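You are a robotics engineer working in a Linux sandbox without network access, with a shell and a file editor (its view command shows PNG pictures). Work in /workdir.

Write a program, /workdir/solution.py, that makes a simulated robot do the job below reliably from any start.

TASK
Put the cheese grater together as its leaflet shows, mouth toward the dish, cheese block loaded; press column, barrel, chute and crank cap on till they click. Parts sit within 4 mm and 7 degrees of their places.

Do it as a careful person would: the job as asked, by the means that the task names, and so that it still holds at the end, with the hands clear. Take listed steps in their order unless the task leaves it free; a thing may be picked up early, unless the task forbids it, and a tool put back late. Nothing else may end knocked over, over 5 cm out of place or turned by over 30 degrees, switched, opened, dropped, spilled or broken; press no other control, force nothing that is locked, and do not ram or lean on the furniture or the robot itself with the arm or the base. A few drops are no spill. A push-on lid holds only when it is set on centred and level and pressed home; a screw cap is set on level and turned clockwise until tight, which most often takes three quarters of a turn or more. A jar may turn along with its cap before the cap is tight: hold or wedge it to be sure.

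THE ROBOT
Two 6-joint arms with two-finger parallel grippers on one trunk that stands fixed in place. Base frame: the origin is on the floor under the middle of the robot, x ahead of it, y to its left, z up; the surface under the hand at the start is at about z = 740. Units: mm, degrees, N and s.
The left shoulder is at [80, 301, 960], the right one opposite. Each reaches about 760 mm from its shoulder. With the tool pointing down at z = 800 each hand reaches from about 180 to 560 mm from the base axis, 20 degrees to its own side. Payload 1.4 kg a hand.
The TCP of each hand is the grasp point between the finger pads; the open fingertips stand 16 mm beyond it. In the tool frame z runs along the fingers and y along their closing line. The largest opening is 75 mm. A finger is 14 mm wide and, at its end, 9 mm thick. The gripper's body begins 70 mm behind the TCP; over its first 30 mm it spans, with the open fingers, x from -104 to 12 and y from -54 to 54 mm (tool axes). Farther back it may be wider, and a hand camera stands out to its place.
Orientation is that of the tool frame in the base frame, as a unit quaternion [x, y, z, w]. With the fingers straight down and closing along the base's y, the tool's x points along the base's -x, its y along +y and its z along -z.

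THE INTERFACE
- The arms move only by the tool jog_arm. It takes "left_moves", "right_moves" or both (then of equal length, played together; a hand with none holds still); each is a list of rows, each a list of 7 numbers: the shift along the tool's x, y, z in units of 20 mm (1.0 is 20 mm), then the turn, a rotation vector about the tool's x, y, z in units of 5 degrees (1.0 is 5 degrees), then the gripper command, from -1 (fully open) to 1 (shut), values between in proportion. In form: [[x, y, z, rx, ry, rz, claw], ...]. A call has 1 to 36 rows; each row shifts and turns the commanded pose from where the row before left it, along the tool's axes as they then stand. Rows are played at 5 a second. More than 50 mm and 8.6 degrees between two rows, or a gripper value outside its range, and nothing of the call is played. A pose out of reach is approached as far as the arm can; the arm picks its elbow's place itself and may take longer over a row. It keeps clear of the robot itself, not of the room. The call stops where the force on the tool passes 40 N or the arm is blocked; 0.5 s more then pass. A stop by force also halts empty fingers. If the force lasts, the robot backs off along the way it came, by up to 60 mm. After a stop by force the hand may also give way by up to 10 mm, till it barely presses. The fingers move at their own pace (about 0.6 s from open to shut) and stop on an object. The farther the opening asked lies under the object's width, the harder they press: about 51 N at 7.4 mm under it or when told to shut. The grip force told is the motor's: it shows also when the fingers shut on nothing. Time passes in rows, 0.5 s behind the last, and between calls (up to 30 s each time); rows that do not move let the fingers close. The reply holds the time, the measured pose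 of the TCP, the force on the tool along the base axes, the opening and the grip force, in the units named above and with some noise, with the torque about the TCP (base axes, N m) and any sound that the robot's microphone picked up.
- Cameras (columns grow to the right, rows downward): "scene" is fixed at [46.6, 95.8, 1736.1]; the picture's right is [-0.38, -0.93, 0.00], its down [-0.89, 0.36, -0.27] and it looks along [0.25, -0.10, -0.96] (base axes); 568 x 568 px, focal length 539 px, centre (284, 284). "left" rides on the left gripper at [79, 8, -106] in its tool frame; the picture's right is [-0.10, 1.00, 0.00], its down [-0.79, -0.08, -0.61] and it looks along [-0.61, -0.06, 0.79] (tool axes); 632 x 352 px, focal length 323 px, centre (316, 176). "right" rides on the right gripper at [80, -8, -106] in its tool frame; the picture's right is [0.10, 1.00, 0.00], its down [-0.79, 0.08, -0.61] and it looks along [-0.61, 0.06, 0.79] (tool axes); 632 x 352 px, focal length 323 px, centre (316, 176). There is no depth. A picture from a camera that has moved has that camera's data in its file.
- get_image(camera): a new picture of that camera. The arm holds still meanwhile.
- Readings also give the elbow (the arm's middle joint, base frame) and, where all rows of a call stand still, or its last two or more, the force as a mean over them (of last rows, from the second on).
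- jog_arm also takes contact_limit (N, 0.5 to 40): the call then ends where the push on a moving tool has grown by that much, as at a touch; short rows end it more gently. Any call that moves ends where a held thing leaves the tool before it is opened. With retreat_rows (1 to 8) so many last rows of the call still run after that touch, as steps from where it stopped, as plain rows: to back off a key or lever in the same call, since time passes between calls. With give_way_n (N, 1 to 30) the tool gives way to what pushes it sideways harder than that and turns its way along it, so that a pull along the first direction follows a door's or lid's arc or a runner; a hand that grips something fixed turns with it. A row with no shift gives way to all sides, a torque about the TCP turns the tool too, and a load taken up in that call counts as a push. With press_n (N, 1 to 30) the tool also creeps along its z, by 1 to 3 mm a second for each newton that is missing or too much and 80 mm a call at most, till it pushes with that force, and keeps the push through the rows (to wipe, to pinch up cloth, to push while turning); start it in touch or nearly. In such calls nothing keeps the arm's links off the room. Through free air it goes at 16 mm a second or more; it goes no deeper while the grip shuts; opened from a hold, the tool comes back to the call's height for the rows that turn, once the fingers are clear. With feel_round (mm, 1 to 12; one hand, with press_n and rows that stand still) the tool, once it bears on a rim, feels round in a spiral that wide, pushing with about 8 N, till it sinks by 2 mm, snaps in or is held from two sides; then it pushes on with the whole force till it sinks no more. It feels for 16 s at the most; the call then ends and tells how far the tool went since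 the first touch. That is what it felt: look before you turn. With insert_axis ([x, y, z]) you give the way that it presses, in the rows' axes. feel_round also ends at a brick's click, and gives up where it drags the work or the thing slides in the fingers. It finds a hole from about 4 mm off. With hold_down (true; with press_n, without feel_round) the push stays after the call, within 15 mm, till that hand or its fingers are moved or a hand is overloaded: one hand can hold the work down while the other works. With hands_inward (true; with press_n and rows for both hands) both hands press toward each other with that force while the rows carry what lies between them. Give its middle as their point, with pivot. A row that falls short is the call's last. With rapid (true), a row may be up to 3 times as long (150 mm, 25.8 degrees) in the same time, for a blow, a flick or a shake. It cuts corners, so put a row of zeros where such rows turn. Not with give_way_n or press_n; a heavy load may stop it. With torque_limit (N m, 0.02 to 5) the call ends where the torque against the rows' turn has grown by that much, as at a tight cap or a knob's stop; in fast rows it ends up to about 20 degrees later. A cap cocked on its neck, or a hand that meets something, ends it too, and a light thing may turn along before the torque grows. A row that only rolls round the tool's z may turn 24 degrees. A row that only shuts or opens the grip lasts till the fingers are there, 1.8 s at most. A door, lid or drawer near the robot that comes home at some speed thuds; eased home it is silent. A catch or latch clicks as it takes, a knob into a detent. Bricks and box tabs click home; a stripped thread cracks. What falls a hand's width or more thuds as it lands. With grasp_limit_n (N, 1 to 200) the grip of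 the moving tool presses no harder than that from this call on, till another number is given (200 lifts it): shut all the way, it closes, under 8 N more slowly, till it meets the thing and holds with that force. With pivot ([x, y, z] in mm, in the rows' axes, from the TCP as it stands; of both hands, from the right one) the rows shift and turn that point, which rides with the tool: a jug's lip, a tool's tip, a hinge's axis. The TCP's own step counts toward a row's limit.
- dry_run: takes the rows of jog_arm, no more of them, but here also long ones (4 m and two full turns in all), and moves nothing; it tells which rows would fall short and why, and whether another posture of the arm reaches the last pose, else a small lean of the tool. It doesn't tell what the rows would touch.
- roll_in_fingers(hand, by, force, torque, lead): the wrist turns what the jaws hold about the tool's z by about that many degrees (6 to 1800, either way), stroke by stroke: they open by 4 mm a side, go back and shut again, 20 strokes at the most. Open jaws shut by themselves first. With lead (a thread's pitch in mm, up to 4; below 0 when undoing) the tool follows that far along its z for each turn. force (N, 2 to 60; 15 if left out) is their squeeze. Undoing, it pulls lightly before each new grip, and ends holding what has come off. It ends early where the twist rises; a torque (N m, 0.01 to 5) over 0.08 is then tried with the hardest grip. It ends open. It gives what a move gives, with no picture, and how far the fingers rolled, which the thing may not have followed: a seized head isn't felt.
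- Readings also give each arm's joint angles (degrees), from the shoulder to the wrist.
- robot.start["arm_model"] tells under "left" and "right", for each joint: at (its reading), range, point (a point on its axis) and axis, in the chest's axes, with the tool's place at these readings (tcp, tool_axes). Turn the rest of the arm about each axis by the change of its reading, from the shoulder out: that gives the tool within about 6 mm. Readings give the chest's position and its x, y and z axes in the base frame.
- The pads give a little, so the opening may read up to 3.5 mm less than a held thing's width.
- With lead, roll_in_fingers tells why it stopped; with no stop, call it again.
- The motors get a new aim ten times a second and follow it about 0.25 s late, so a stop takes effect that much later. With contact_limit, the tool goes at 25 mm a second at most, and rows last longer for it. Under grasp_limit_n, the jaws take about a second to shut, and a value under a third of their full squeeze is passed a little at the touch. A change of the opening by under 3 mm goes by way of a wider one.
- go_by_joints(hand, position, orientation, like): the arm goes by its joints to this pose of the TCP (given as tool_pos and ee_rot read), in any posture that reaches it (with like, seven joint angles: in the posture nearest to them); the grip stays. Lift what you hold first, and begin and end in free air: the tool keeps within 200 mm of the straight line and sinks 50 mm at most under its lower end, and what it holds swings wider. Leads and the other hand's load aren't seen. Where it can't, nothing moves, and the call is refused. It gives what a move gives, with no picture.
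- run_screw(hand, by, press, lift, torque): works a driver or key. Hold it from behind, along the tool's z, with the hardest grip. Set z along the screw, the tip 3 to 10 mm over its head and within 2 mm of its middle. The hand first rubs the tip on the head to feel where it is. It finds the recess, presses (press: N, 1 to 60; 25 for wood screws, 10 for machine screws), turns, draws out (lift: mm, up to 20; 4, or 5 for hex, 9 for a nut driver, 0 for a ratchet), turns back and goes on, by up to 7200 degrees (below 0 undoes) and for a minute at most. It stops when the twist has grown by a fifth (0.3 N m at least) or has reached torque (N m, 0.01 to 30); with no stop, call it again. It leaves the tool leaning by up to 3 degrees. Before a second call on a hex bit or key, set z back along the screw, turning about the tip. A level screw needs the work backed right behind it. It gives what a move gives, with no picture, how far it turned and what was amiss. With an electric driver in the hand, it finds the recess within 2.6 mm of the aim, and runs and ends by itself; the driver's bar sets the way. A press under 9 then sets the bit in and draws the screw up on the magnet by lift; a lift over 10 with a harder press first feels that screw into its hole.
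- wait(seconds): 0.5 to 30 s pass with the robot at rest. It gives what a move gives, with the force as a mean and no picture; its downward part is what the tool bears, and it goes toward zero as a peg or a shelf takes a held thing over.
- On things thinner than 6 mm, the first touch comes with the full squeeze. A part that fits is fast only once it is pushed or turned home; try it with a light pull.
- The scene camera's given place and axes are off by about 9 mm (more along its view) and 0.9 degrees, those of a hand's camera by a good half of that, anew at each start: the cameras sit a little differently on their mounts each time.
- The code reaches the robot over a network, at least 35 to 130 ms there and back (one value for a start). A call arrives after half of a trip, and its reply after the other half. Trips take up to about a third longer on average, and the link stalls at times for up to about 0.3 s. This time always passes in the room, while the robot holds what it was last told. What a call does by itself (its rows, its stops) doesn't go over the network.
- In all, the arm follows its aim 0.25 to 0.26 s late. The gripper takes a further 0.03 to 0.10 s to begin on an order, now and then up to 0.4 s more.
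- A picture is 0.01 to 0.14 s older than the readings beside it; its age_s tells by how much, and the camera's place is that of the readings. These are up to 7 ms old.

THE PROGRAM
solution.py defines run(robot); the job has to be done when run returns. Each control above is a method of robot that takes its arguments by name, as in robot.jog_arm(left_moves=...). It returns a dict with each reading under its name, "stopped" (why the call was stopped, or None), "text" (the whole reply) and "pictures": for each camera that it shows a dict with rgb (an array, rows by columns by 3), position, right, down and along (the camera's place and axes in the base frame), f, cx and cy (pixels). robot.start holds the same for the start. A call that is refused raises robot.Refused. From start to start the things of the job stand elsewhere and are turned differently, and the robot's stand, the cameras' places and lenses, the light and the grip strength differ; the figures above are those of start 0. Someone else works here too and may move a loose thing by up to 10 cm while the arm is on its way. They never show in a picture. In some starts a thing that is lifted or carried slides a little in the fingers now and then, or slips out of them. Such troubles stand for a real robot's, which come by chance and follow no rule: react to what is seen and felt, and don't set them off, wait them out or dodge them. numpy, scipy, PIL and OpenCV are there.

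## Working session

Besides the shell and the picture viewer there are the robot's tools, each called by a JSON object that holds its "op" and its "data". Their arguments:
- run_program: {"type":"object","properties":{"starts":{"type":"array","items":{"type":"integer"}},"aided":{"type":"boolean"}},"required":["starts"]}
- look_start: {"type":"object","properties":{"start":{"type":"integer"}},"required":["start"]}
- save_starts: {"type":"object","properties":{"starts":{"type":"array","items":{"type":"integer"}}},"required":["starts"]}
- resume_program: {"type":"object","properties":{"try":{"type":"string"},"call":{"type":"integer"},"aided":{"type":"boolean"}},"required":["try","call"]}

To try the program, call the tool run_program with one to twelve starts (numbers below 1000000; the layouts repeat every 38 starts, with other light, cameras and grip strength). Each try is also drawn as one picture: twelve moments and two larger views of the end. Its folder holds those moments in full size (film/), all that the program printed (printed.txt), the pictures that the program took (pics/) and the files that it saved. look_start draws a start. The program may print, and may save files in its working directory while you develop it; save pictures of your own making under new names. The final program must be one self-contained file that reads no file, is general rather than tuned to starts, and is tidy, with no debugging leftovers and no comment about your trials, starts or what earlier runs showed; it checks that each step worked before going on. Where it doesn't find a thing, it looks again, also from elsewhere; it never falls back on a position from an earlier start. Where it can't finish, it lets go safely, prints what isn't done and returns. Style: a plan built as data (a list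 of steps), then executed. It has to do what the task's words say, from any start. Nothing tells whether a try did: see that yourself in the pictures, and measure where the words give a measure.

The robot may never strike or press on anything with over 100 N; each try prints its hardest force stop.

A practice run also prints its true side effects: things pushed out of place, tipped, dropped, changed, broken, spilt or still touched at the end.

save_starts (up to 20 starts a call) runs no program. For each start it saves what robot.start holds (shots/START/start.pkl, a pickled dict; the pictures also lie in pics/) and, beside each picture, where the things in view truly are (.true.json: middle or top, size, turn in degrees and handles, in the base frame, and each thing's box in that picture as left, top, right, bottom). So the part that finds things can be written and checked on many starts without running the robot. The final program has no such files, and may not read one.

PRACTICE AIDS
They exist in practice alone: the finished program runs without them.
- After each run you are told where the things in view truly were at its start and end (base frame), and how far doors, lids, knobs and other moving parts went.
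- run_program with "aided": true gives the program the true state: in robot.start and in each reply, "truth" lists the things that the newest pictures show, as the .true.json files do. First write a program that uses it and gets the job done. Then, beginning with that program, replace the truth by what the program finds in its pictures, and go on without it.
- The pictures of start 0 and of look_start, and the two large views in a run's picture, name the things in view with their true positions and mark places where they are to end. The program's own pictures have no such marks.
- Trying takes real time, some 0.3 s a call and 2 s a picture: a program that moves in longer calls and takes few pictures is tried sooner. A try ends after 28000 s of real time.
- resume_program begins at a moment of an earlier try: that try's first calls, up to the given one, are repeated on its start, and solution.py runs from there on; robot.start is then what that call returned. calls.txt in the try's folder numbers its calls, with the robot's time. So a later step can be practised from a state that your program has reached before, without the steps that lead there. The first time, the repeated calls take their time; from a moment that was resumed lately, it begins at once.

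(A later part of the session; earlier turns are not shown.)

```bash
cd /workdir; cat src/m_fitting.py src/z_main.py
```

```text
# ---------------------------------------------------------------- putting the parts together

class Joining:
    """A held part on its way to its seat."""

    def __init__(self, seat, at, hand, base, clicks):
        self.seat, self.at, self.hand, self.part, self.base, self.clicks = seat, at, hand, hand.held, base, clicks
        self.aside, self.twist, self.backing = np.zeros(3), 0.0, None

    def track(self):
        there, tip = self.base.world() @ self.at, np.array(self.seat.tip, float)
        end = pose(self.aside) @ there @ pose(tip) @ spin(Z, self.twist) @ pose(-tip) @ inv(self.part.local)
        return Track(self.hand, end, self.seat.way * there[:3, 2], apply(self.part.local, tip), self.backing)


class Fitter(Handler):
    def __init__(self, robot):
        super().__init__(robot)
        self.seated, self.snapped, self.pops_before = set(), [], {}

    def listen(self, reply):
        pops = self.pops
        super().listen(reply)
        for part in self.snapped * (self.pops > pops):
            if isinstance(part.bearer, Part):
                self.belief.forget(part.slot, spread(1, 1, 1.5, 2.5, 2.5, 1), 1.0)

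    def costs_at(self, seat):
        """A seat's costs for the grasps of both hands. An arm should not cross the grater to get at its mouth,
        and for a push on the drum the other hand must be able to hold against it."""
        def handicap(hand):
            if seat.part == "drum":
                return 9 * (apply(inv(self.parts["barrel"].world()), shoulder(hand.side))[0] > 0)
            return 99 * (seat.base == "drum" and self.backing_scores(self.other(hand), self.space()).max() < 0)

        return np.hstack([seat.costs(self.grasps[seat.part].poses) + handicap(hand) for hand in self.hands])

    def fetch(self, seat):
        """Gets the part into a hand, held so that it can go on its seat."""
        part, base = self.parts[seat.part], self.parts[seat.base]
        for _ in range(6):
            if not self.parts_found():
                self.find_parts()
            if seat.part == "drum":
                self.read_square()
            goals = base.world() @ seat.variants() @ shift(z=-seat.way * seat.left)
            away = -seat.way * goals[0, :3, 2] * (seat.depth - seat.left + 25)
            lift = away if part.bearer else LIFT
            wish = part, lift, goals, away, self.costs_at(seat)
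            move = self.choose(*wish)
            if move.score < 22 and self.make_room(wish, move.score):
                continue
            if move.score < -30:
                raise Setback(f"no grasp takes the {part.name} to its place")
            self.pick(part, move, lift)
            if move.stop is None:
                return move
            self.set_down(move.hand, move.stop)
        raise Setback(f"the {part.name} could not be taken the right way")

    def hover(self, joining):
        """Holds the part before its seat and looks at the two with both cameras."""
        hand, foot = joining.hand, self.parts["foot"]
        grater, planned = [part for part in self.scene.known() if part is foot or isinstance(part.bearer, Part)], foot.world()
        track, sightings = joining.track(), sum(part.sightings for part in grater)
        self.go(hand, track.at(joining.seat.depth + 25))
        self.inspect(hand)
        self.look_across(hand, apply(track.at(joining.seat.depth + 10), track.point))
        if max(apart(planned, foot.world())) > 10 or sum(part.sightings for part in grater) == sightings:
            foot.sightings = 0
            raise Setback("the grater is not where it was")
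        if joining.seat.base == "drum":
            joining.backing = self.back_drum([self.other(hand)])
            joining.clicks = self.clicks
        else:
            self.park(self.other(hand))

    def check_joints(self, joining):
        if any(self.may_be_undone(part) for part in self.snapped if part is not joining.part):
            raise Setback("a joint of the grater has popped open")

    def engage(self, joining):
        """Lines the part up with its seat and takes it in as far as a light push does."""
        hand, seat = joining.hand, joining.seat
        for reach in (2.6, 3.4, 4.2):
            self.check_joints(joining)
            self.creep(hand, joining.track().at(seat.depth + 9), 9)
            self.inspect(hand)
            track = joining.track()
            self.line_up(track, seat.depth + 2, 0.6, 3.6)
            LOG("press", self, joining, "lined")  # dev
            self.slide(track, seat.depth - 6, 4, 1.5)
            LOG("press", self, joining, "touched")  # dev
            if self.feel_round(track, seat.depth - 4.5, reach, 2.5 * (seat.period > 30)):
                joining.aside = -joining.track().aside()
                self.slide(track, seat.left, 4, 3 if seat.left else 2)
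                LOG("press", self, joining, "engaged")  # dev
                return track
            LOG("press", self, joining, "missed")  # dev
            self.relax(hand)
        raise Setback(f"the {seat.part} did not go in")

    def lower(self, joining, track):
        """Lets the part come to rest."""
        if not joining.seat.left:
            self.slide(track, -3, 4, 1.5)
        return track

    def drive(self, joining, track):
        """Presses harder and harder till this part has clicked, and any that had come undone below it; then presses it firmly upright."""
        for _ in range(5):
            if self.clicks - self.pops < len({*self.snapped, joining.part}) or track.left() > 2.5:
                self.slide(track, -4, joining.seat.push, 1.2)
        barrel = joining.base
        if barrel.name == "barrel" and (lean := lean_of(barrel.local)) > 1.2:
            barrel.local = pose(barrel.local[:3, 3]) @ spin(Z, yaw_of(barrel.local))
            self.belief.forget(barrel.slot, spread(0.5, 0.5, 1, lean / 2, lean / 2, 0.5), 1.0)
            track = joining.track()
        self.slide(track, -4, 18, 1.2)
        return track

    def stands_straight(self, seat):
        return lean_of(self.parts[seat.base].local) < 2

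    def twist_on(self, joining, track):
        """Tries the crank at other turns till it takes the square, and then turns it to hang down."""
        clear = max(track.short() + 2, 10.5)
        for twist in (7, -7, 14, -14, 22, -22, 32, -32, 42, None):
            if track.left() < 4:
                break
            if twist is None:
                raise Setback("the crank did not take the square")
            self.relax(joining.hand)
            self.check_joints(joining)
            joining.twist = twist
            track = joining.track()
            self.line_up(track, clear, 0.8, 3)
            self.slide(track, 0, 4, 1.5)
            LOG("press", self, joining, f"twist {twist}")  # dev
        self.slide(track, -1.5, 4, 1.5)
        self.relax(joining.hand)
        joining.base.roll(joining.twist)
        down = -joining.base.world()[2, :2]
        joining.twist = np.clip(np.degrees(np.arctan2(down[1], down[0])), -25, 25)
        upright = joining.track()
        if leeway(joining.hand.joints_at(np.array([upright.end, upright.end @ shift(z=-HOVER)]))).min() > 2:
            self.creep(joining.hand, upright.at(track.short()), 3, track.point)
            joining.base.roll(joining.twist)
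        joining.twist = 0
        return joining.track()

    def pinch(self, joining, track):
        """Presses the cap on with both hands at once, so that the grater bears none of it."""
        backing = track.backing = joining.backing or self.back_drum([self.other(joining.hand)])
        for push in np.arange(2, joining.seat.push, 1.5):
            if self.clicks > joining.clicks and track.left() < 3:
                break
            track.push = backing.push = push
            self.nudge({track.hand: track.turns(track.short() - 0.5), backing.hand: backing.turns(-BENDING * push)})
            LOG("slide", self, track)  # dev
            LOG("slide", self, backing)  # dev
        self.relax(track.hand, backing.hand)
        if self.clicks == joining.clicks:
            raise Setback("the cap did not click")
        return track

    def may_be_undone(self, part):
        """Whether a joint has popped since the part was last pressed, and pressing it could make that good."""
        uppermost = [snapped for snapped in self.snapped if snapped.name != "cap"][-1:]
        short_of_clicks = self.clicks - self.pops < len(self.snapped)
        return short_of_clicks and self.pops > self.pops_before[part] and (part.name == "cap" or part in uppermost)

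    def fitted(self, seat):
        part = self.parts[seat.part]
        if part not in self.seated or not isinstance(part.bearer, Part):
            return False
        return part in self.snapped and not self.may_be_undone(part) if seat.push else part.misses < 2 or self.held_fast(part)

    def held_fast(self, part):
        return self.parts["cap" if part.name in ("drum", "crank") else part.name] in self.snapped

    def fit(self, seat):
        """Puts a part on its seat; one that is there already is first pressed again, or looked at again."""
        part, base = self.parts[seat.part], self.parts[seat.base]
        if part.bearer is base and seat.push and (part in self.snapped or seat.offset(part.local)[0] < 6):
            return self.press_again(seat)
        if part.bearer is base:
            self.confirm(seat)
            if seat.part == "drum" and part.bearer is base and not self.fitted(seat):
                self.push_drum_home()
                return self.confirm(seat)
            if self.fitted(seat) or not self.parts_found():
                return
        if seat.part == "crank":
            self.read_square()
        move = self.fetch(seat)
        joining = Joining(seat, seat.variants()[move.goal], move.hand, base, self.clicks)
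        self.hover(joining)
        self.complete(joining, self.engage(joining))

    def press_again(self, seat):
        part = self.parts[seat.part]
        move = self.choose(part, 0 * Z, part.world()[None], 0 * Z, self.costs_at(seat)[0])
        if move.score == -np.inf:
            raise Setback(f"no grasp presses the {part.name} home")
        at = min(seat.variants(), key=lambda at: apart(at, part.local)[1])
        self.seize(part, move)
        joining = Joining(seat, at, move.hand, self.parts[seat.base], self.clicks)
        move.hand.haven = joining.track().at(seat.depth + 25)
        self.complete(joining, joining.track())

    def complete(self, joining, track):
        """Takes an engaged part home, leaves it there and looks how it sits."""
        seat, part = joining.seat, joining.part
        self.pops_before[part] = self.pops
        try:
            track = getattr(self, seat.finish)(joining, track)
        except Setback:
            if (self.clicks == joining.clicks if seat.part == "cap" else track.left() > 3.5) and part not in self.snapped:
                raise
        LOG("press", self, joining, "finished")  # dev
        self.relax(joining.hand)
        LOG("press", self, joining, "relaxed")  # dev
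        clicked = self.clicks - self.pops > len(self.snapped) or self.clicks > joining.clicks and track.short() < 3.5
        if seat.push and clicked and part not in self.snapped:
            self.snapped.append(part)
        self.leave(joining, track.short() * (seat.part != "cheese"))
        self.confirm(seat)
        LOG("seated", self, part, joining.at)  # dev

    def leave(self, joining, short):
        """Lets go of a part on its seat and takes the hands away; the drum is first pushed the rest of the way."""
        seat = joining.seat
        joining.part.put(joining.base, joining.at @ shift(z=-seat.way * short), spread(1, 1, 2, 1.5, 1.5, 3))
        self.release(joining.hand)
        self.withdraw(joining.hand)
        self.withdraw(self.other(joining.hand))
        if seat.part == "drum":
            self.look(joining.hand)
            self.push_drum_home()
        self.loosen()

    def confirm(self, seat):
        """Looks, if need be from several sides, how the part sits; if it is not seen there, looks whether it fell."""
        part = self.parts[seat.part]
        hand = min(self.hands, key=lambda hand: apart(hand.world(), part.world())[0])
        seen = part.name in self.look(hand)
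        for side in spokes(3):
            if seen and seat.holds(part.local):
                break
            self.belief.forget(part.slot, spread(1.5, 1.5, 2, 2, 2, 2) * (1 if seen or seat.push else 4), 1.0)
            self.park(self.other(hand))
            there = part.world()
            seen |= part.name in self.look_at(hand, apply(there, part.shape.middle), 210, side=0.6 * side + Z - seat.way * there[:3, 2])
        if not seen and (part not in self.snapped or self.may_be_undone(part)):
            felt = part.bearer, part.local
            part.lose(toppled=True)
            self.sweep(part.known, 10)
            if not part.known():
                part.put(*felt, spread(1, 1, 2, 1.5, 1.5, 3))
            elif part in self.snapped:
                self.snapped.remove(part)
        part.misses = 0
        self.seated.discard(part)
        if part.bearer and (seat.holds(part.local) or self.held_fast(part)):
            self.seated.add(part)

    def loosen(self):
        """Allows for what a push may have done to the parts that are together."""
        for part in self.scene.known():
            if part.name == "foot":
                self.belief.forget(part.slot, spread(0.7, 0.7, 0, 0, 0, 0.4), 1.0)
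            elif isinstance(part.bearer, Part):
                self.belief.forget(part.slot, spread(0.5, 0.5, 0.5, 0.5, 0.5, 0.5), 1.0)

    def flange(self):
        return pose(self.parts["drum"].world()[:3, 3], (self.parts["barrel"].world() @ spin(Y, 90))[:3, :3])

    def backing_scores(self, hand, space):
        return self.grasps["flange"].rate(hand, space, self.flange()[None], -20 * self.flange()[:3, 2])[0]

    def push_drum_home(self):
        self.withdraw(self.back_drum(self.hands).hand)

    def back_drum(self, hands):
        """Sets two fingertips against the drum's flange, pushes it home and keeps a light push on it."""
        drum, grasps, axis = self.parts["drum"], self.grasps["flange"], self.flange()[:3, 2]
        spaces = [self.space(hand=hand) for hand in hands]
        if self.other(hands[0]).held:
            spaces[0].balls = np.vstack([spaces[0].balls, carried(pose(-40 * axis), spaces[0].balls)])
        scores = np.array([self.backing_scores(hand, space) for hand, space in zip(hands, spaces)])
        LOG("backing", self, scores.max(1))  # dev
        if scores.max() == -np.inf:
            raise Setback("no hand gets behind the drum")
        side, k = np.unravel_index(scores.argmax(), scores.shape)
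        hand = hands[side]
        self.set_gap(hand, 47)
        self.go(hand, pose(-20 * axis) @ self.flange() @ grasps.poses[k])
        self.look(hand)
        track = Track(hand, self.flange() @ grasps.poses[k], axis, 16 * Z)
        self.line_up(track, 0, 0.9, 7)
        self.slide(track, drum.local[0, 3] + DRUM_HOME - 3.5, 3, 1.3)
        track.end = track.at(track.left())
        drum.local[0, 3] = -DRUM_HOME
        self.belief.forget(drum.slot, spread(0.5, 0.5, 2, 0.5, 0.5, 0), 1.0)
        return track
# ---------------------------------------------------------------- the job

@dataclass
class Seat:
    """Where a part goes on its base, and how."""
    part: str
    base: str
    at: np.ndarray
    period: float
    depth: float
    finish: str
    push: float = 0
    way: int = -1
    left: float = 0
    tip: tuple = (0, 0, 0)
    play: tuple = (0,)

    def variants(self):
        return self.at @ spin(Z, grid(np.arange(0, 360, self.period), self.play).sum(1))

    def offset(self, local):
        """How far a part's tip is from its place on the base, and how much the part leans."""
        off = inv(self.at) @ local
        return norm(apply(off, np.array(self.tip)) - self.tip), lean_of(off)

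    def holds(self, local):
        return np.all(np.less(self.offset(local), (3.8, 6)))

    def costs(self, grasps):
        """For each variant and grasp: for being turned, for a seat out of the camera's sight, and for pushing askew."""
        ahead = apply(inv(grasps), self.tip + 15 * self.way * Z) - (80, 0, -106)
        blind = np.clip(np.degrees(np.arctan2(ahead[:, 0], ahead[:, 2])) + 14, 0, 20) * (self.way < 0)
        askew = lean_of(self.way * grasps)
        return 0.6 * np.abs(grid(np.arange(0, 360, self.period), self.play)[:, 1:]) + 0.5 * blind + 0.002 * self.push * askew


BENDING, DRUM_HOME = 0.15, 41.4
SQUEEZE = {"cheese": 15, "dish": 20}
SEATS = [
    Seat("dish", "foot", shift(-35.5, 0, 13.1), 30, 7, "lower"),
    Seat("column", "foot", shift(45, 0, 17.6), 90, 19, "drive", 28),
    Seat("barrel", "foot", shift(41, 0, 71.6), 360, 15, "drive", 28),
    Seat("drum", "barrel", shift(-41.4, 0, 48) @ spin(Y, 90), 90, 60, "lower", 0, 1, 9, (0, 0, 68), (0, 5, -5, 12, -12, 25, -25)),
    Seat("crank", "drum", shift(25.2, 0, 76.3), 360, 20, "twist_on", tip=(-25.2, 0, 0)),
    Seat("cap", "drum", shift(z=86), 30, 10, "pinch", 24),
    Seat("chute", "barrel", shift(4, 0, 79.2), 180, 7, "drive", 28),
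    Seat("cheese", "chute", shift(z=-7.5), 180, 50.5, "lower", left=32),
    Seat("pusher", "chute", shift(z=28.5), 180, 14.5, "lower"),
]


@dataclass(eq=False)
class Step:
    """One step of the plan: what it is for, what does it, and what tells that it is done.

    It may fail `tries` times; after that the job goes on without it if it only `helps`."""
    aim: str
    do: callable
    done: callable
    details: tuple = ()
    tries: int = 6
    helps: bool = False


PLAN = [
    Step("find the parts", Fitter.find_parts, Fitter.parts_found, tries=4),
    Step("stand up the parts that have toppled", Fitter.stand_up, Fitter.all_upright, helps=True),
    Step("stand the foot where both hands can work", Fitter.move_foot, Fitter.foot_stands_well, helps=True),
    Step("move the parts over which the grater would grow", Fitter.give_grater_room, Fitter.grater_has_room, tries=3, helps=True),
    *[Step(f"put the {seat.part} in its place", Fitter.fit, Fitter.fitted, (seat,)) for seat in SEATS],
    Step("press the grater upright", Fitter.press_again, Fitter.stands_straight, (SEATS[6],), tries=2, helps=True),
    Step("take the hands away", Fitter.stand_clear, Fitter.hands_clear),
]


def attempt(action, *details):
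    """Tells whether an action ran to its end, and prints why if it did not."""
    try:
        action(*details)
        return True
    except Exception as setback:
        print(f"setback: {setback}")
        LOG("SETBACK", None, traceback.format_exc(limit=-6))  # dev
        return False


def run(robot):
    execute(Fitter(robot))


def execute(fitter):
    """Always does the first step that is not done, so that what comes undone is done again."""
    tried = dict.fromkeys(PLAN, 0.0)

    def due(step):
        return not (step.helps and tried[step] >= step.tries or step.done(fitter, *step.details))

    while (step := next(filter(due, PLAN), None)) and tried[step] < step.tries:
        fitter.restlessness = min(4 * int(tried[step]), 10)
        CHECKPOINT(fitter, step.aim)  # dev
        if attempt(step.do, fitter, *step.details):
            tried[step] += 0.5 if due(step) else 0.15
        else:
            tried[step] += 1
            any(attempt(fitter.recover) for _ in range(4))
    if step:
        attempt(fitter.stand_clear)
        left = [later for later in PLAN if later.details and not later.helps and not later.done(fitter, *later.details)]
        print("not done:", "; ".join(later.aim for later in left or [step]))
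    else:
        print("the grater is put together")
```

```bash
cd /workdir; cat src/l_skills.py src/h_grasps.py
```

```text
# ---------------------------------------------------------------- handling the parts

class Handler(Planner):
    def read_square(self):
        """Looks at the drum's shaft from close by, and turns the drum's frame to the flats of its square if they are seen."""
        drum, scores = self.parts["drum"], np.zeros(len(ROLLS))
        there = drum.world()
        point, axis = apply(there, 82 * Z), there[:3, 2]
        across = unit(np.cross(axis, Z + 0.3 * X))
        sides = [axis + spoke for spoke in spokes(3)] if axis[2] > 0.7 else [axis + 1.3 * Z + k * across for k in (-0.8, 0.8, 0)]
        for hand in sorted(self.hands, key=lambda hand: norm(point - shoulder(hand.side))):
            if scores.max() < 0.3 and any(self.viewpoint(hand, point, distance, 0, sides[0]) is not None for distance in (170, 250)):
                self.park(self.other(hand))
                self.set_gap(hand, OPEN)
                for side in sides:
                    if "drum" in self.look_at(hand, point, 170, side=side):
                        scores += self.scene.square_scores(self.view, hand.camera)
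                        LOG("square", self, ROLLS[scores.argmax()], scores.max())  # dev
        if scores.any() and drum.known():
            drum.roll(ROLLS[scores.argmax()])
        turns = drum.world() @ spin(Z, (0, 90, 180, 270))
        drum.roll(90 * turns[:, 2, 0].argmin())
        LOG("rolled", self, drum)  # dev

    def seize(self, part, move):
        """Brings the fingers round a part, looking on the way, and shuts them."""
        hand, planned = move.hand, part.world()

        def track():
            end = part.world() @ move.grasp
            return Track(hand, end, end[:3, 2], np.zeros(3))

        self.park(self.other(hand))
        self.set_gap(hand, move.gap)
        self.go(hand, track().at(HOVER))
        for back, seek in ((24, [part.name] * (part.name != "drum" and part.bearer is None)), (0, [])):
            unseen = part.name not in self.look(hand, seek) and back > 0
            if unseen and (part.misses or not self.restlessness) or max(apart(planned, part.world())) > 12:
                part.sightings = 1
                raise Setback(f"the {part.name} is not seen where it was")
            try:
                self.line_up(track(), back, 2.0 if back else 0.9, 16 if back else 8)
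            except Setback:
                move.grasps.shun(move.grasp)
                raise
        self.set_gap(hand, 0, grasp_limit_n=SQUEEZE.get(part.name, 200))
        if not -5 < hand.gap - move.width < 3:
            move.grasps.shun(move.grasp)
            self.set_gap(hand, move.gap)
            part.sightings = 1
            raise Setback(f"the {part.name} was not caught")
        hand.held, hand.grip, hand.move, move.origin = part, hand.gap, move, planned
        in_pads = to_step(inv(hand.world()) @ part.world() @ move.grasp) * (1, 0, 1, 0, 1, 0)
        play, into = 0.3 if move.grasps.flats[move.index] else 1.8, adjoint(move.grasp)
        part.put(hand, from_step(in_pads) @ inv(move.grasp), into @ spread(1, 0.5, 1, play, 1.5, play) @ into.T)

    def pick(self, part, move, away):
        self.seize(part, move)
        move.hand.haven = pose(away) @ move.hand.world()
        self.creep(move.hand, move.hand.haven, 23)
        self.inspect(move.hand)

    def sees_held(self, hand):
        """Looks at what the hand holds, and lower down if it is not where it was."""
        part, was, down = hand.held, hand.held.local, -hand.world()[2, :3]
        for drop, slide in ((0, 1.2), (0, 5), (12, 5), (24, 5), (36, 5), (48, 5)):
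            if hand.notice_loss():
                raise Setback(f"the {part.name} slipped from the fingers")
            part.local, into = pose(drop * down) @ was, adjoint(inv(was))
            self.belief.forget(part.slot, into @ spread(slide, 0.2, slide, 0.15 * slide, 2 * slide, 0.15 * slide) @ into.T, 1.0)
            if part.name in self.look(hand):
                return True
        part.local = was
        return False

    def inspect(self, hand):
        if not self.sees_held(hand):
            raise Setback(f"the {hand.held.name} is not seen in the fingers")
        if abs(hand.gap - hand.grip) > 2.5 or norm(apply(hand.held.local, hand.move.grasp[:3, 3])) > 10:
            raise Setback(f"the {hand.held.name} has slid in the fingers")

    def release(self, hand):
        self.set_gap(hand, hand.move.gap)
        hand.held, hand.haven = None, hand.world() @ shift(z=-HOVER)

    def withdraw(self, hand):
        if apart(hand.world(), hand.haven)[0] > 4:
            self.creep(hand, hand.haven, 19)

    def set_down(self, hand, there):
        """Lowers the held part to a pose on the table. If it is not seen, or has turned too far in the fingers for that,
        the hand comes down as planned and feels for the table."""
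        part = hand.held

        def way_down():
            seen, end = self.sees_held(hand), there @ inv(part.local)
            joints = hand.joints_at(np.array([end, end @ shift(z=-HOVER)]))
            balls = arm_balls(hand.frames_at(joints[0]), finger_balls(hand.gap))
            exact = seen and leeway(joints).min() > 0 and self.space([part]).clearance(balls) > -6
            end = end if exact else there @ hand.move.grasp
            return Track(hand, end, -Z, apply(inv(end) @ there, part.shape.middle)), 3 if exact else 55

        down, short = way_down()
        self.go(hand, down.at(short + 40))
        down, short = way_down()
        attempt(self.line_up, down, short, 1.5, 14)
        attempt(self.slide, down, -4, 2, 2)
        self.relax(hand)
        self.release(hand)
        part.lay(there, 3, 3)
        self.withdraw(hand)
        if part.name not in self.look(hand, [part.name] * (part.name != "drum")):
            part.sightings = 0

    def put_away(self, hand):
        """Sets what the hand holds down on a free spot."""
        part, move = hand.held, hand.move
        self.park(self.other(hand))
        for places in self.stops(part):
            scores = move.grasps.rate(hand, self.space([part]), places, LIFT)[:, move.index]
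            if scores.max() > 0:
                return self.set_down(hand, places[scores.argmax()])
        self.set_down(hand, move.origin)

    def set_aside(self, part, stand, shunned=None):
        """Moves a loose part to a spot from which it can be taken with the grater on this stand; tells whether anything moved."""
        goals, reach = np.zeros((0, 4, 4)), np.zeros(0)
        for places in self.stops(part, shunned):
            places = places[places[:, 2, 2] > 0.99]
            goals, reach = np.vstack([goals, places]), np.r_[reach, self.reach_later(part, places, stand)]
            if np.sum(reach > 34) > 2 * len(places):
                break
        return self.shift_part(part, goals, np.minimum(36 - reach, 99), -10)

    def shift_part(self, part, goals, costs, least):
        """Carries a loose part to the best of these poses on the table, or to a stop on the way, if that scores enough."""
        wish = part, LIFT, goals, LIFT, costs[:, None]
        if not len(goals):
            return False
        move = self.choose(*wish)
        if move.score < 8 and self.make_room(wish, move.score):
            return True
        if move.score > least:
            self.pick(part, move, LIFT)
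            self.set_down(move.hand, goals[move.goal] if move.stop is None else move.stop)
        return move.score > least

    def make_room(self, wish, score):
        """Sets aside a loose part without which a carry would be much easier; tells whether there was one."""
        part, _, goals, *_ = wish
        others = [other for other in self.loose() if other is not part and other not in self.waiting]
        others = sorted(others, key=lambda other: min(apart(other.world(), there)[0] for there in (part.world(), goals[0])))[:4]
        if not others or self.choose(*wish, without=others).score <= score + 6:
            return False
        for count in range(1, len(others) + 1):
            move = self.choose(*wish, without=others[:count])
            if move.score > score + 6:
                hands = carried(move.tools, np.vstack([PALM_BALLS, (0, 0, -20, 45), (-70, 0, -55, 40)])).reshape(-1, 4)
                self.waiting.append(part)
                try:
                    return self.set_aside(others[count - 1], self.parts["foot"].world(), hands)
                finally:
                    self.waiting.pop()
        return False

    def toppled(self):
        return [part for part in self.loose() if part.name != "drum" and lean_of(part.world()) > 60]

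    def all_upright(self):
        return not self.toppled()

    def stand_up(self):
        """Turns a toppled part as far toward upright as a hand can, and lets it settle on a free spot."""
        part = self.toppled()[0]
        spots = np.array([*islice(self.spots(part, part.shape.radius + 10), 3)]).reshape(-1, 1, 4, 4)
        for leans in np.array([(0, 13, 26), (39, 50, 62), (88, 102, 117)])[:3 if lean_of(part.world()) > 120 else 2]:
            turns = YAWS[:, None, None] @ pose(rotation=turning(spokes(4)[:, None] * leans[:, None]))
            goals = (spots @ part.shape.resting(turns.reshape(-1, 4, 4))).reshape(-1, 4, 4)
            if self.shift_part(part, goals, 0.2 * (lean_of(goals) - leans[0]), 10 - self.restlessness):
                return
        raise Setback(f"the {part.name} cannot be stood up")

    def grater_has_room(self):
        return self.parts["dish"].bearer is not None or not self.hemmed_in()

    def give_grater_room(self):
        if not any(self.set_aside(part, self.parts["foot"].world()) for part in self.hemmed_in()):
            raise Setback("a part is in the grater's way and cannot be moved")

    def foot_stands_well(self):
        foot = self.parts["foot"]
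        return self.parts["column"].bearer is foot or self.ease(foot.world()) > 24

    def move_foot(self):
        """Drags the foot by its peg as far as the grip holds, or first clears a part out of its way."""
        foot = self.parts["foot"]
        move, way, blockers = self.choose_stand()
        LOG("stand", self, way[0], way[-1], blockers)  # dev
        swept = carried(way, grid(np.linspace(-70, 70, 7), (-35, 0, 35), [8], [15])).reshape(-1, 4)
        if blockers:
            if not self.set_aside(blockers[0], way[-1], swept):
                raise Setback(f"the {blockers[0].name} is in the foot's way and cannot be moved")
            return
        hand = move.hand
        self.seize(foot, move)
        start, count = foot.world(), int(np.add(*apart(way[0], way[-1])) / 8) + 1
        for there in dragging(start, standing(*way[-1, :2, 3], yaw_of(way[-1])), [*np.arange(1, count) / count, 1, 1]):
            self.nudge({hand: hand.turns_for(shift(z=1) @ there @ inv(foot.local), 0 * Z) + hand.lag - hand.idle_lag()})
            if abs(hand.gap - hand.grip) > 2:
                break
        self.let_go_of_foot(hand)
        self.withdraw(hand)
        self.look(hand, ["foot"])

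    def let_go_of_foot(self, hand):
        foot = hand.held
        self.relax(hand)
        foot.lay(standing(*foot.world()[:2, 3], yaw_of(foot.world())), 4, 4)
        foot.sightings = 0
        self.release(hand)

    def recover(self):
        """Gets both hands empty and into free air."""
        self.relax(*self.hands)
        for hand in self.hands:
            if hand.held is self.parts["foot"]:
                self.let_go_of_foot(hand)
            hand.notice_loss()
            self.withdraw(hand)
        for hand in self.hands:
            if hand.held:
                self.put_away(hand)

    def hands_clear(self):
        return all(not hand.held and np.abs(hand.q - REST).max() <= 5 for hand in self.hands)

    def stand_clear(self):
        for hand in self.hands:
            self.park(hand)
# ---------------------------------------------------------------- grasps

HOVER = 55.0
STEEP = (0, 15, 23, 30, 37, 44, 50)


@dataclass
class Grip:
    """Fingers round `point`, closing along `across`, with the point `depth` beyond the TCP; `flat` if on flat faces.

    The hand may be tilted from the part's upright about the closing line, either way, by each of `tilts`."""
    point: tuple
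    across: np.ndarray
    width: float
    depth: float = 0.0
    cost: float = 0.0
    flat: bool = True
    tilts: tuple = (*range(0, 181, 15), 22, 37, 52)


GRIPS = {
    "foot": [Grip((45, 0, 25), axis, 22, 12, tilts=(0, 15, 30)) for axis in (X, Y)],
    "dish": [*(Grip(tuple(31.4 * out + 24 * Z), 0.957 * out - 0.29 * Z, 4, 10, flat=False) for out in spokes(12)),
             Grip((0, 0, 8), Y, 60, 10, 8, False)],
    "column": [Grip((0, 0, z), axis, 34, 0, cost) for axis in (X, Y) for z, cost in ((38, 0), (22, 2))],
    "barrel": [Grip((4, 0, 52), Y, 59, flat=False), Grip((4, 0, 80), Y, 33.8, 11, 6), Grip((0, 0, 48), X, 64, 26, 8)],
    "drum": [Grip((0, 0, z), axis, width, depth, 0, False, (10, 30, 42, 54, 60, 90, 105, 120, 135, 150))
             for axis in (X, Y) for z, width, depth in ((52, 50, 0), (5, 54.4, 8))]
            + [Grip((0, 0, 52), out, 50, 0, 3, False, (10, 30, 50)) for out in spokes(16)[[1, 2, 3, 5, 6, 7]]],
    "flange": [Grip((0, 0, -9), Y, 47, 9)],
    "crank": [Grip((-25.2, 0, 7.5), Y, 22, 12), Grip((-25.2, 0, 10.6), Y, 22, 12, 1, tilts=(30,)), Grip((6, 0, 3), Y, 16.2, 11, 6),
              Grip((26.2, 0, 27), X, 20, 10, 8, False), *(Grip((26.2, 0, 27), out, 20, 10, 8, False, STEEP) for out in spokes(16)[1:8])],
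    "cap": [*(Grip((0, 0, z), out, 20.2, 12, cost, False, tilts) for out in spokes(20)[:10] for z, cost, tilts in ((8.5, 0, STEEP), (10.6, 2, (30,)))),
            Grip((0, 0, 6.5), Y, 20.2, 12, 4, False)],
    "chute": [Grip((0, 0, z), axis, width, depth, depth) for z, depth in ((28, 0), (10, 8)) for axis, width in ((Y, 40.8), (X, 47))],
    "cheese": [Grip((0, 0, z), axis, width, 10) for z in (6, 30) for axis, width in ((Y, 23.8), (X, 29.8))],
    "pusher": [Grip((0, 0, 54), Y, 37.6, 4), Grip((0, 0, 54), X, 43.6, 4), Grip((0, 0, 28), Y, 26.2, 8), Grip((0, 0, 28), X, 31.6, 8)],
}


class Grasps:
    """Every way of holding one part: the tool's poses in the part's frame, and which can take it `standing` on the table."""

    def __init__(self, name, shape):
        rows = []
        for grip in GRIPS[name]:
            for across in (grip.across, -grip.across):
                down = unit(across * across[2] - Z)
                frame = pose(grip.point, np.c_[np.cross(across, down), across, down])
                for tilt in np.unique(np.outer((1, -1), grip.tilts) % 360):
                    rows.append((frame @ spin(Y, tilt) @ shift(z=-grip.depth), grip.width, grip.cost, grip.flat))
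        poses, widths, costs, flats = map(np.array, zip(*rows))
        gaps = np.minimum(widths + (20 if name == "dish" else 14), OPEN)
        opened, shut = (np.array([finger_balls(gap) for gap in openings]) for openings in (gaps, widths))
        fits = (shape.distance(apply(poses, PALM_BALLS[:, :3])) > PALM_BALLS[:, 3]).all(1)
        if name == "dish":
            x, y, z = np.moveaxis(apply(poses, opened[..., :3]), -1, 0)
            astride = (np.hypot(np.hypot(x, y) - 34.5, z - 33) > opened[..., 3] + 5).all(1) & (poses[:, 2, 2] < -0.7)
            fits &= np.where(widths < 10, astride, poses[:, 2, 2] > 0.55)
        else:
            fits &= (shape.distance(apply(poses, shut[..., :3])) > shut[..., 3] - 1).all(1)
        self.poses, self.widths, self.gaps, self.costs, self.flats = (values[fits] for values in (poses, widths, gaps, costs, flats))
        self.fingers = np.hstack([opened, shut])[fits]
        self.balls = np.hstack([self.fingers, np.broadcast_to(PALM_BALLS, (len(self.fingers), *PALM_BALLS.shape))]).swapaxes(1, 2)
        self.standing = self.heights(self.poses[None])[0] > 0.5

    def heights(self, tools):
        """How high the lowest point of the hand is, for sets of one pose for each grasp."""
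        return (tools[..., 2, :3].swapaxes(0, 1) @ self.balls[:, :3] - self.balls[:, 3:]).min(-1).T + tools[..., 2, 3]

    def shun(self, grasp):
        """Makes a grasp, and those much like it, a poorer choice."""
        distances, angles = apart(self.poses, grasp)
        self.costs = self.costs + 6 * ((distances < 6) & (angles < 10))

    def rate(self, hand, space, places, away):
        """How well the hand can hold the part at each of its places with each grasp, and come and go along `away`."""
        if len(places) > 20:
            return np.vstack([self.rate(hand, space, places[k:k + 20], away) for k in range(0, len(places), 20)])
        tools = places[:, None] @ self.poses
        scores = np.full(tools.shape[:2], -np.inf)
        at, grasp = np.nonzero(self.heights(tools) > TABLE)
        if len(at):
            tools = tools[at, grasp]
            joints = hand.joints_at(np.stack([tools, pose(away) @ tools, tools @ shift(z=-HOVER)]))
            ease = leeway(joints).min(0)
            at, grasp, tools, joints, ease = at[ease > 4], grasp[ease > 4], tools[ease > 4], joints[:, ease > 4], ease[ease > 4]
        if len(at):
            fingers = self.fingers[grasp]
            tips = space.clearance(np.concatenate([apply(tools, fingers[..., :3]), fingers[..., 3:]], -1), 6)
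            midway = carried(np.stack([pose(away / 2) @ tools, tools @ shift(z=-HOVER / 2)]), PALM_BALLS)
            body = np.vstack([space.clearance(arm_balls(hand.frames_at(joints), np.zeros((0, 4)))), space.clearance(midway)]).min(0)
            score = np.minimum(ease, 18) + tips + 0.7 * np.minimum(body, 18) - self.costs[grasp]
            score += 3 * np.minimum(body - 4, 0) + 8 * np.minimum(tips - 1, 0) + 0.08 * np.minimum(joints[0, :, 2] - 70, 0)
            scores[at, grasp] = np.where((tips > 0) & (body > -5), score, -np.inf)
        return scores
```

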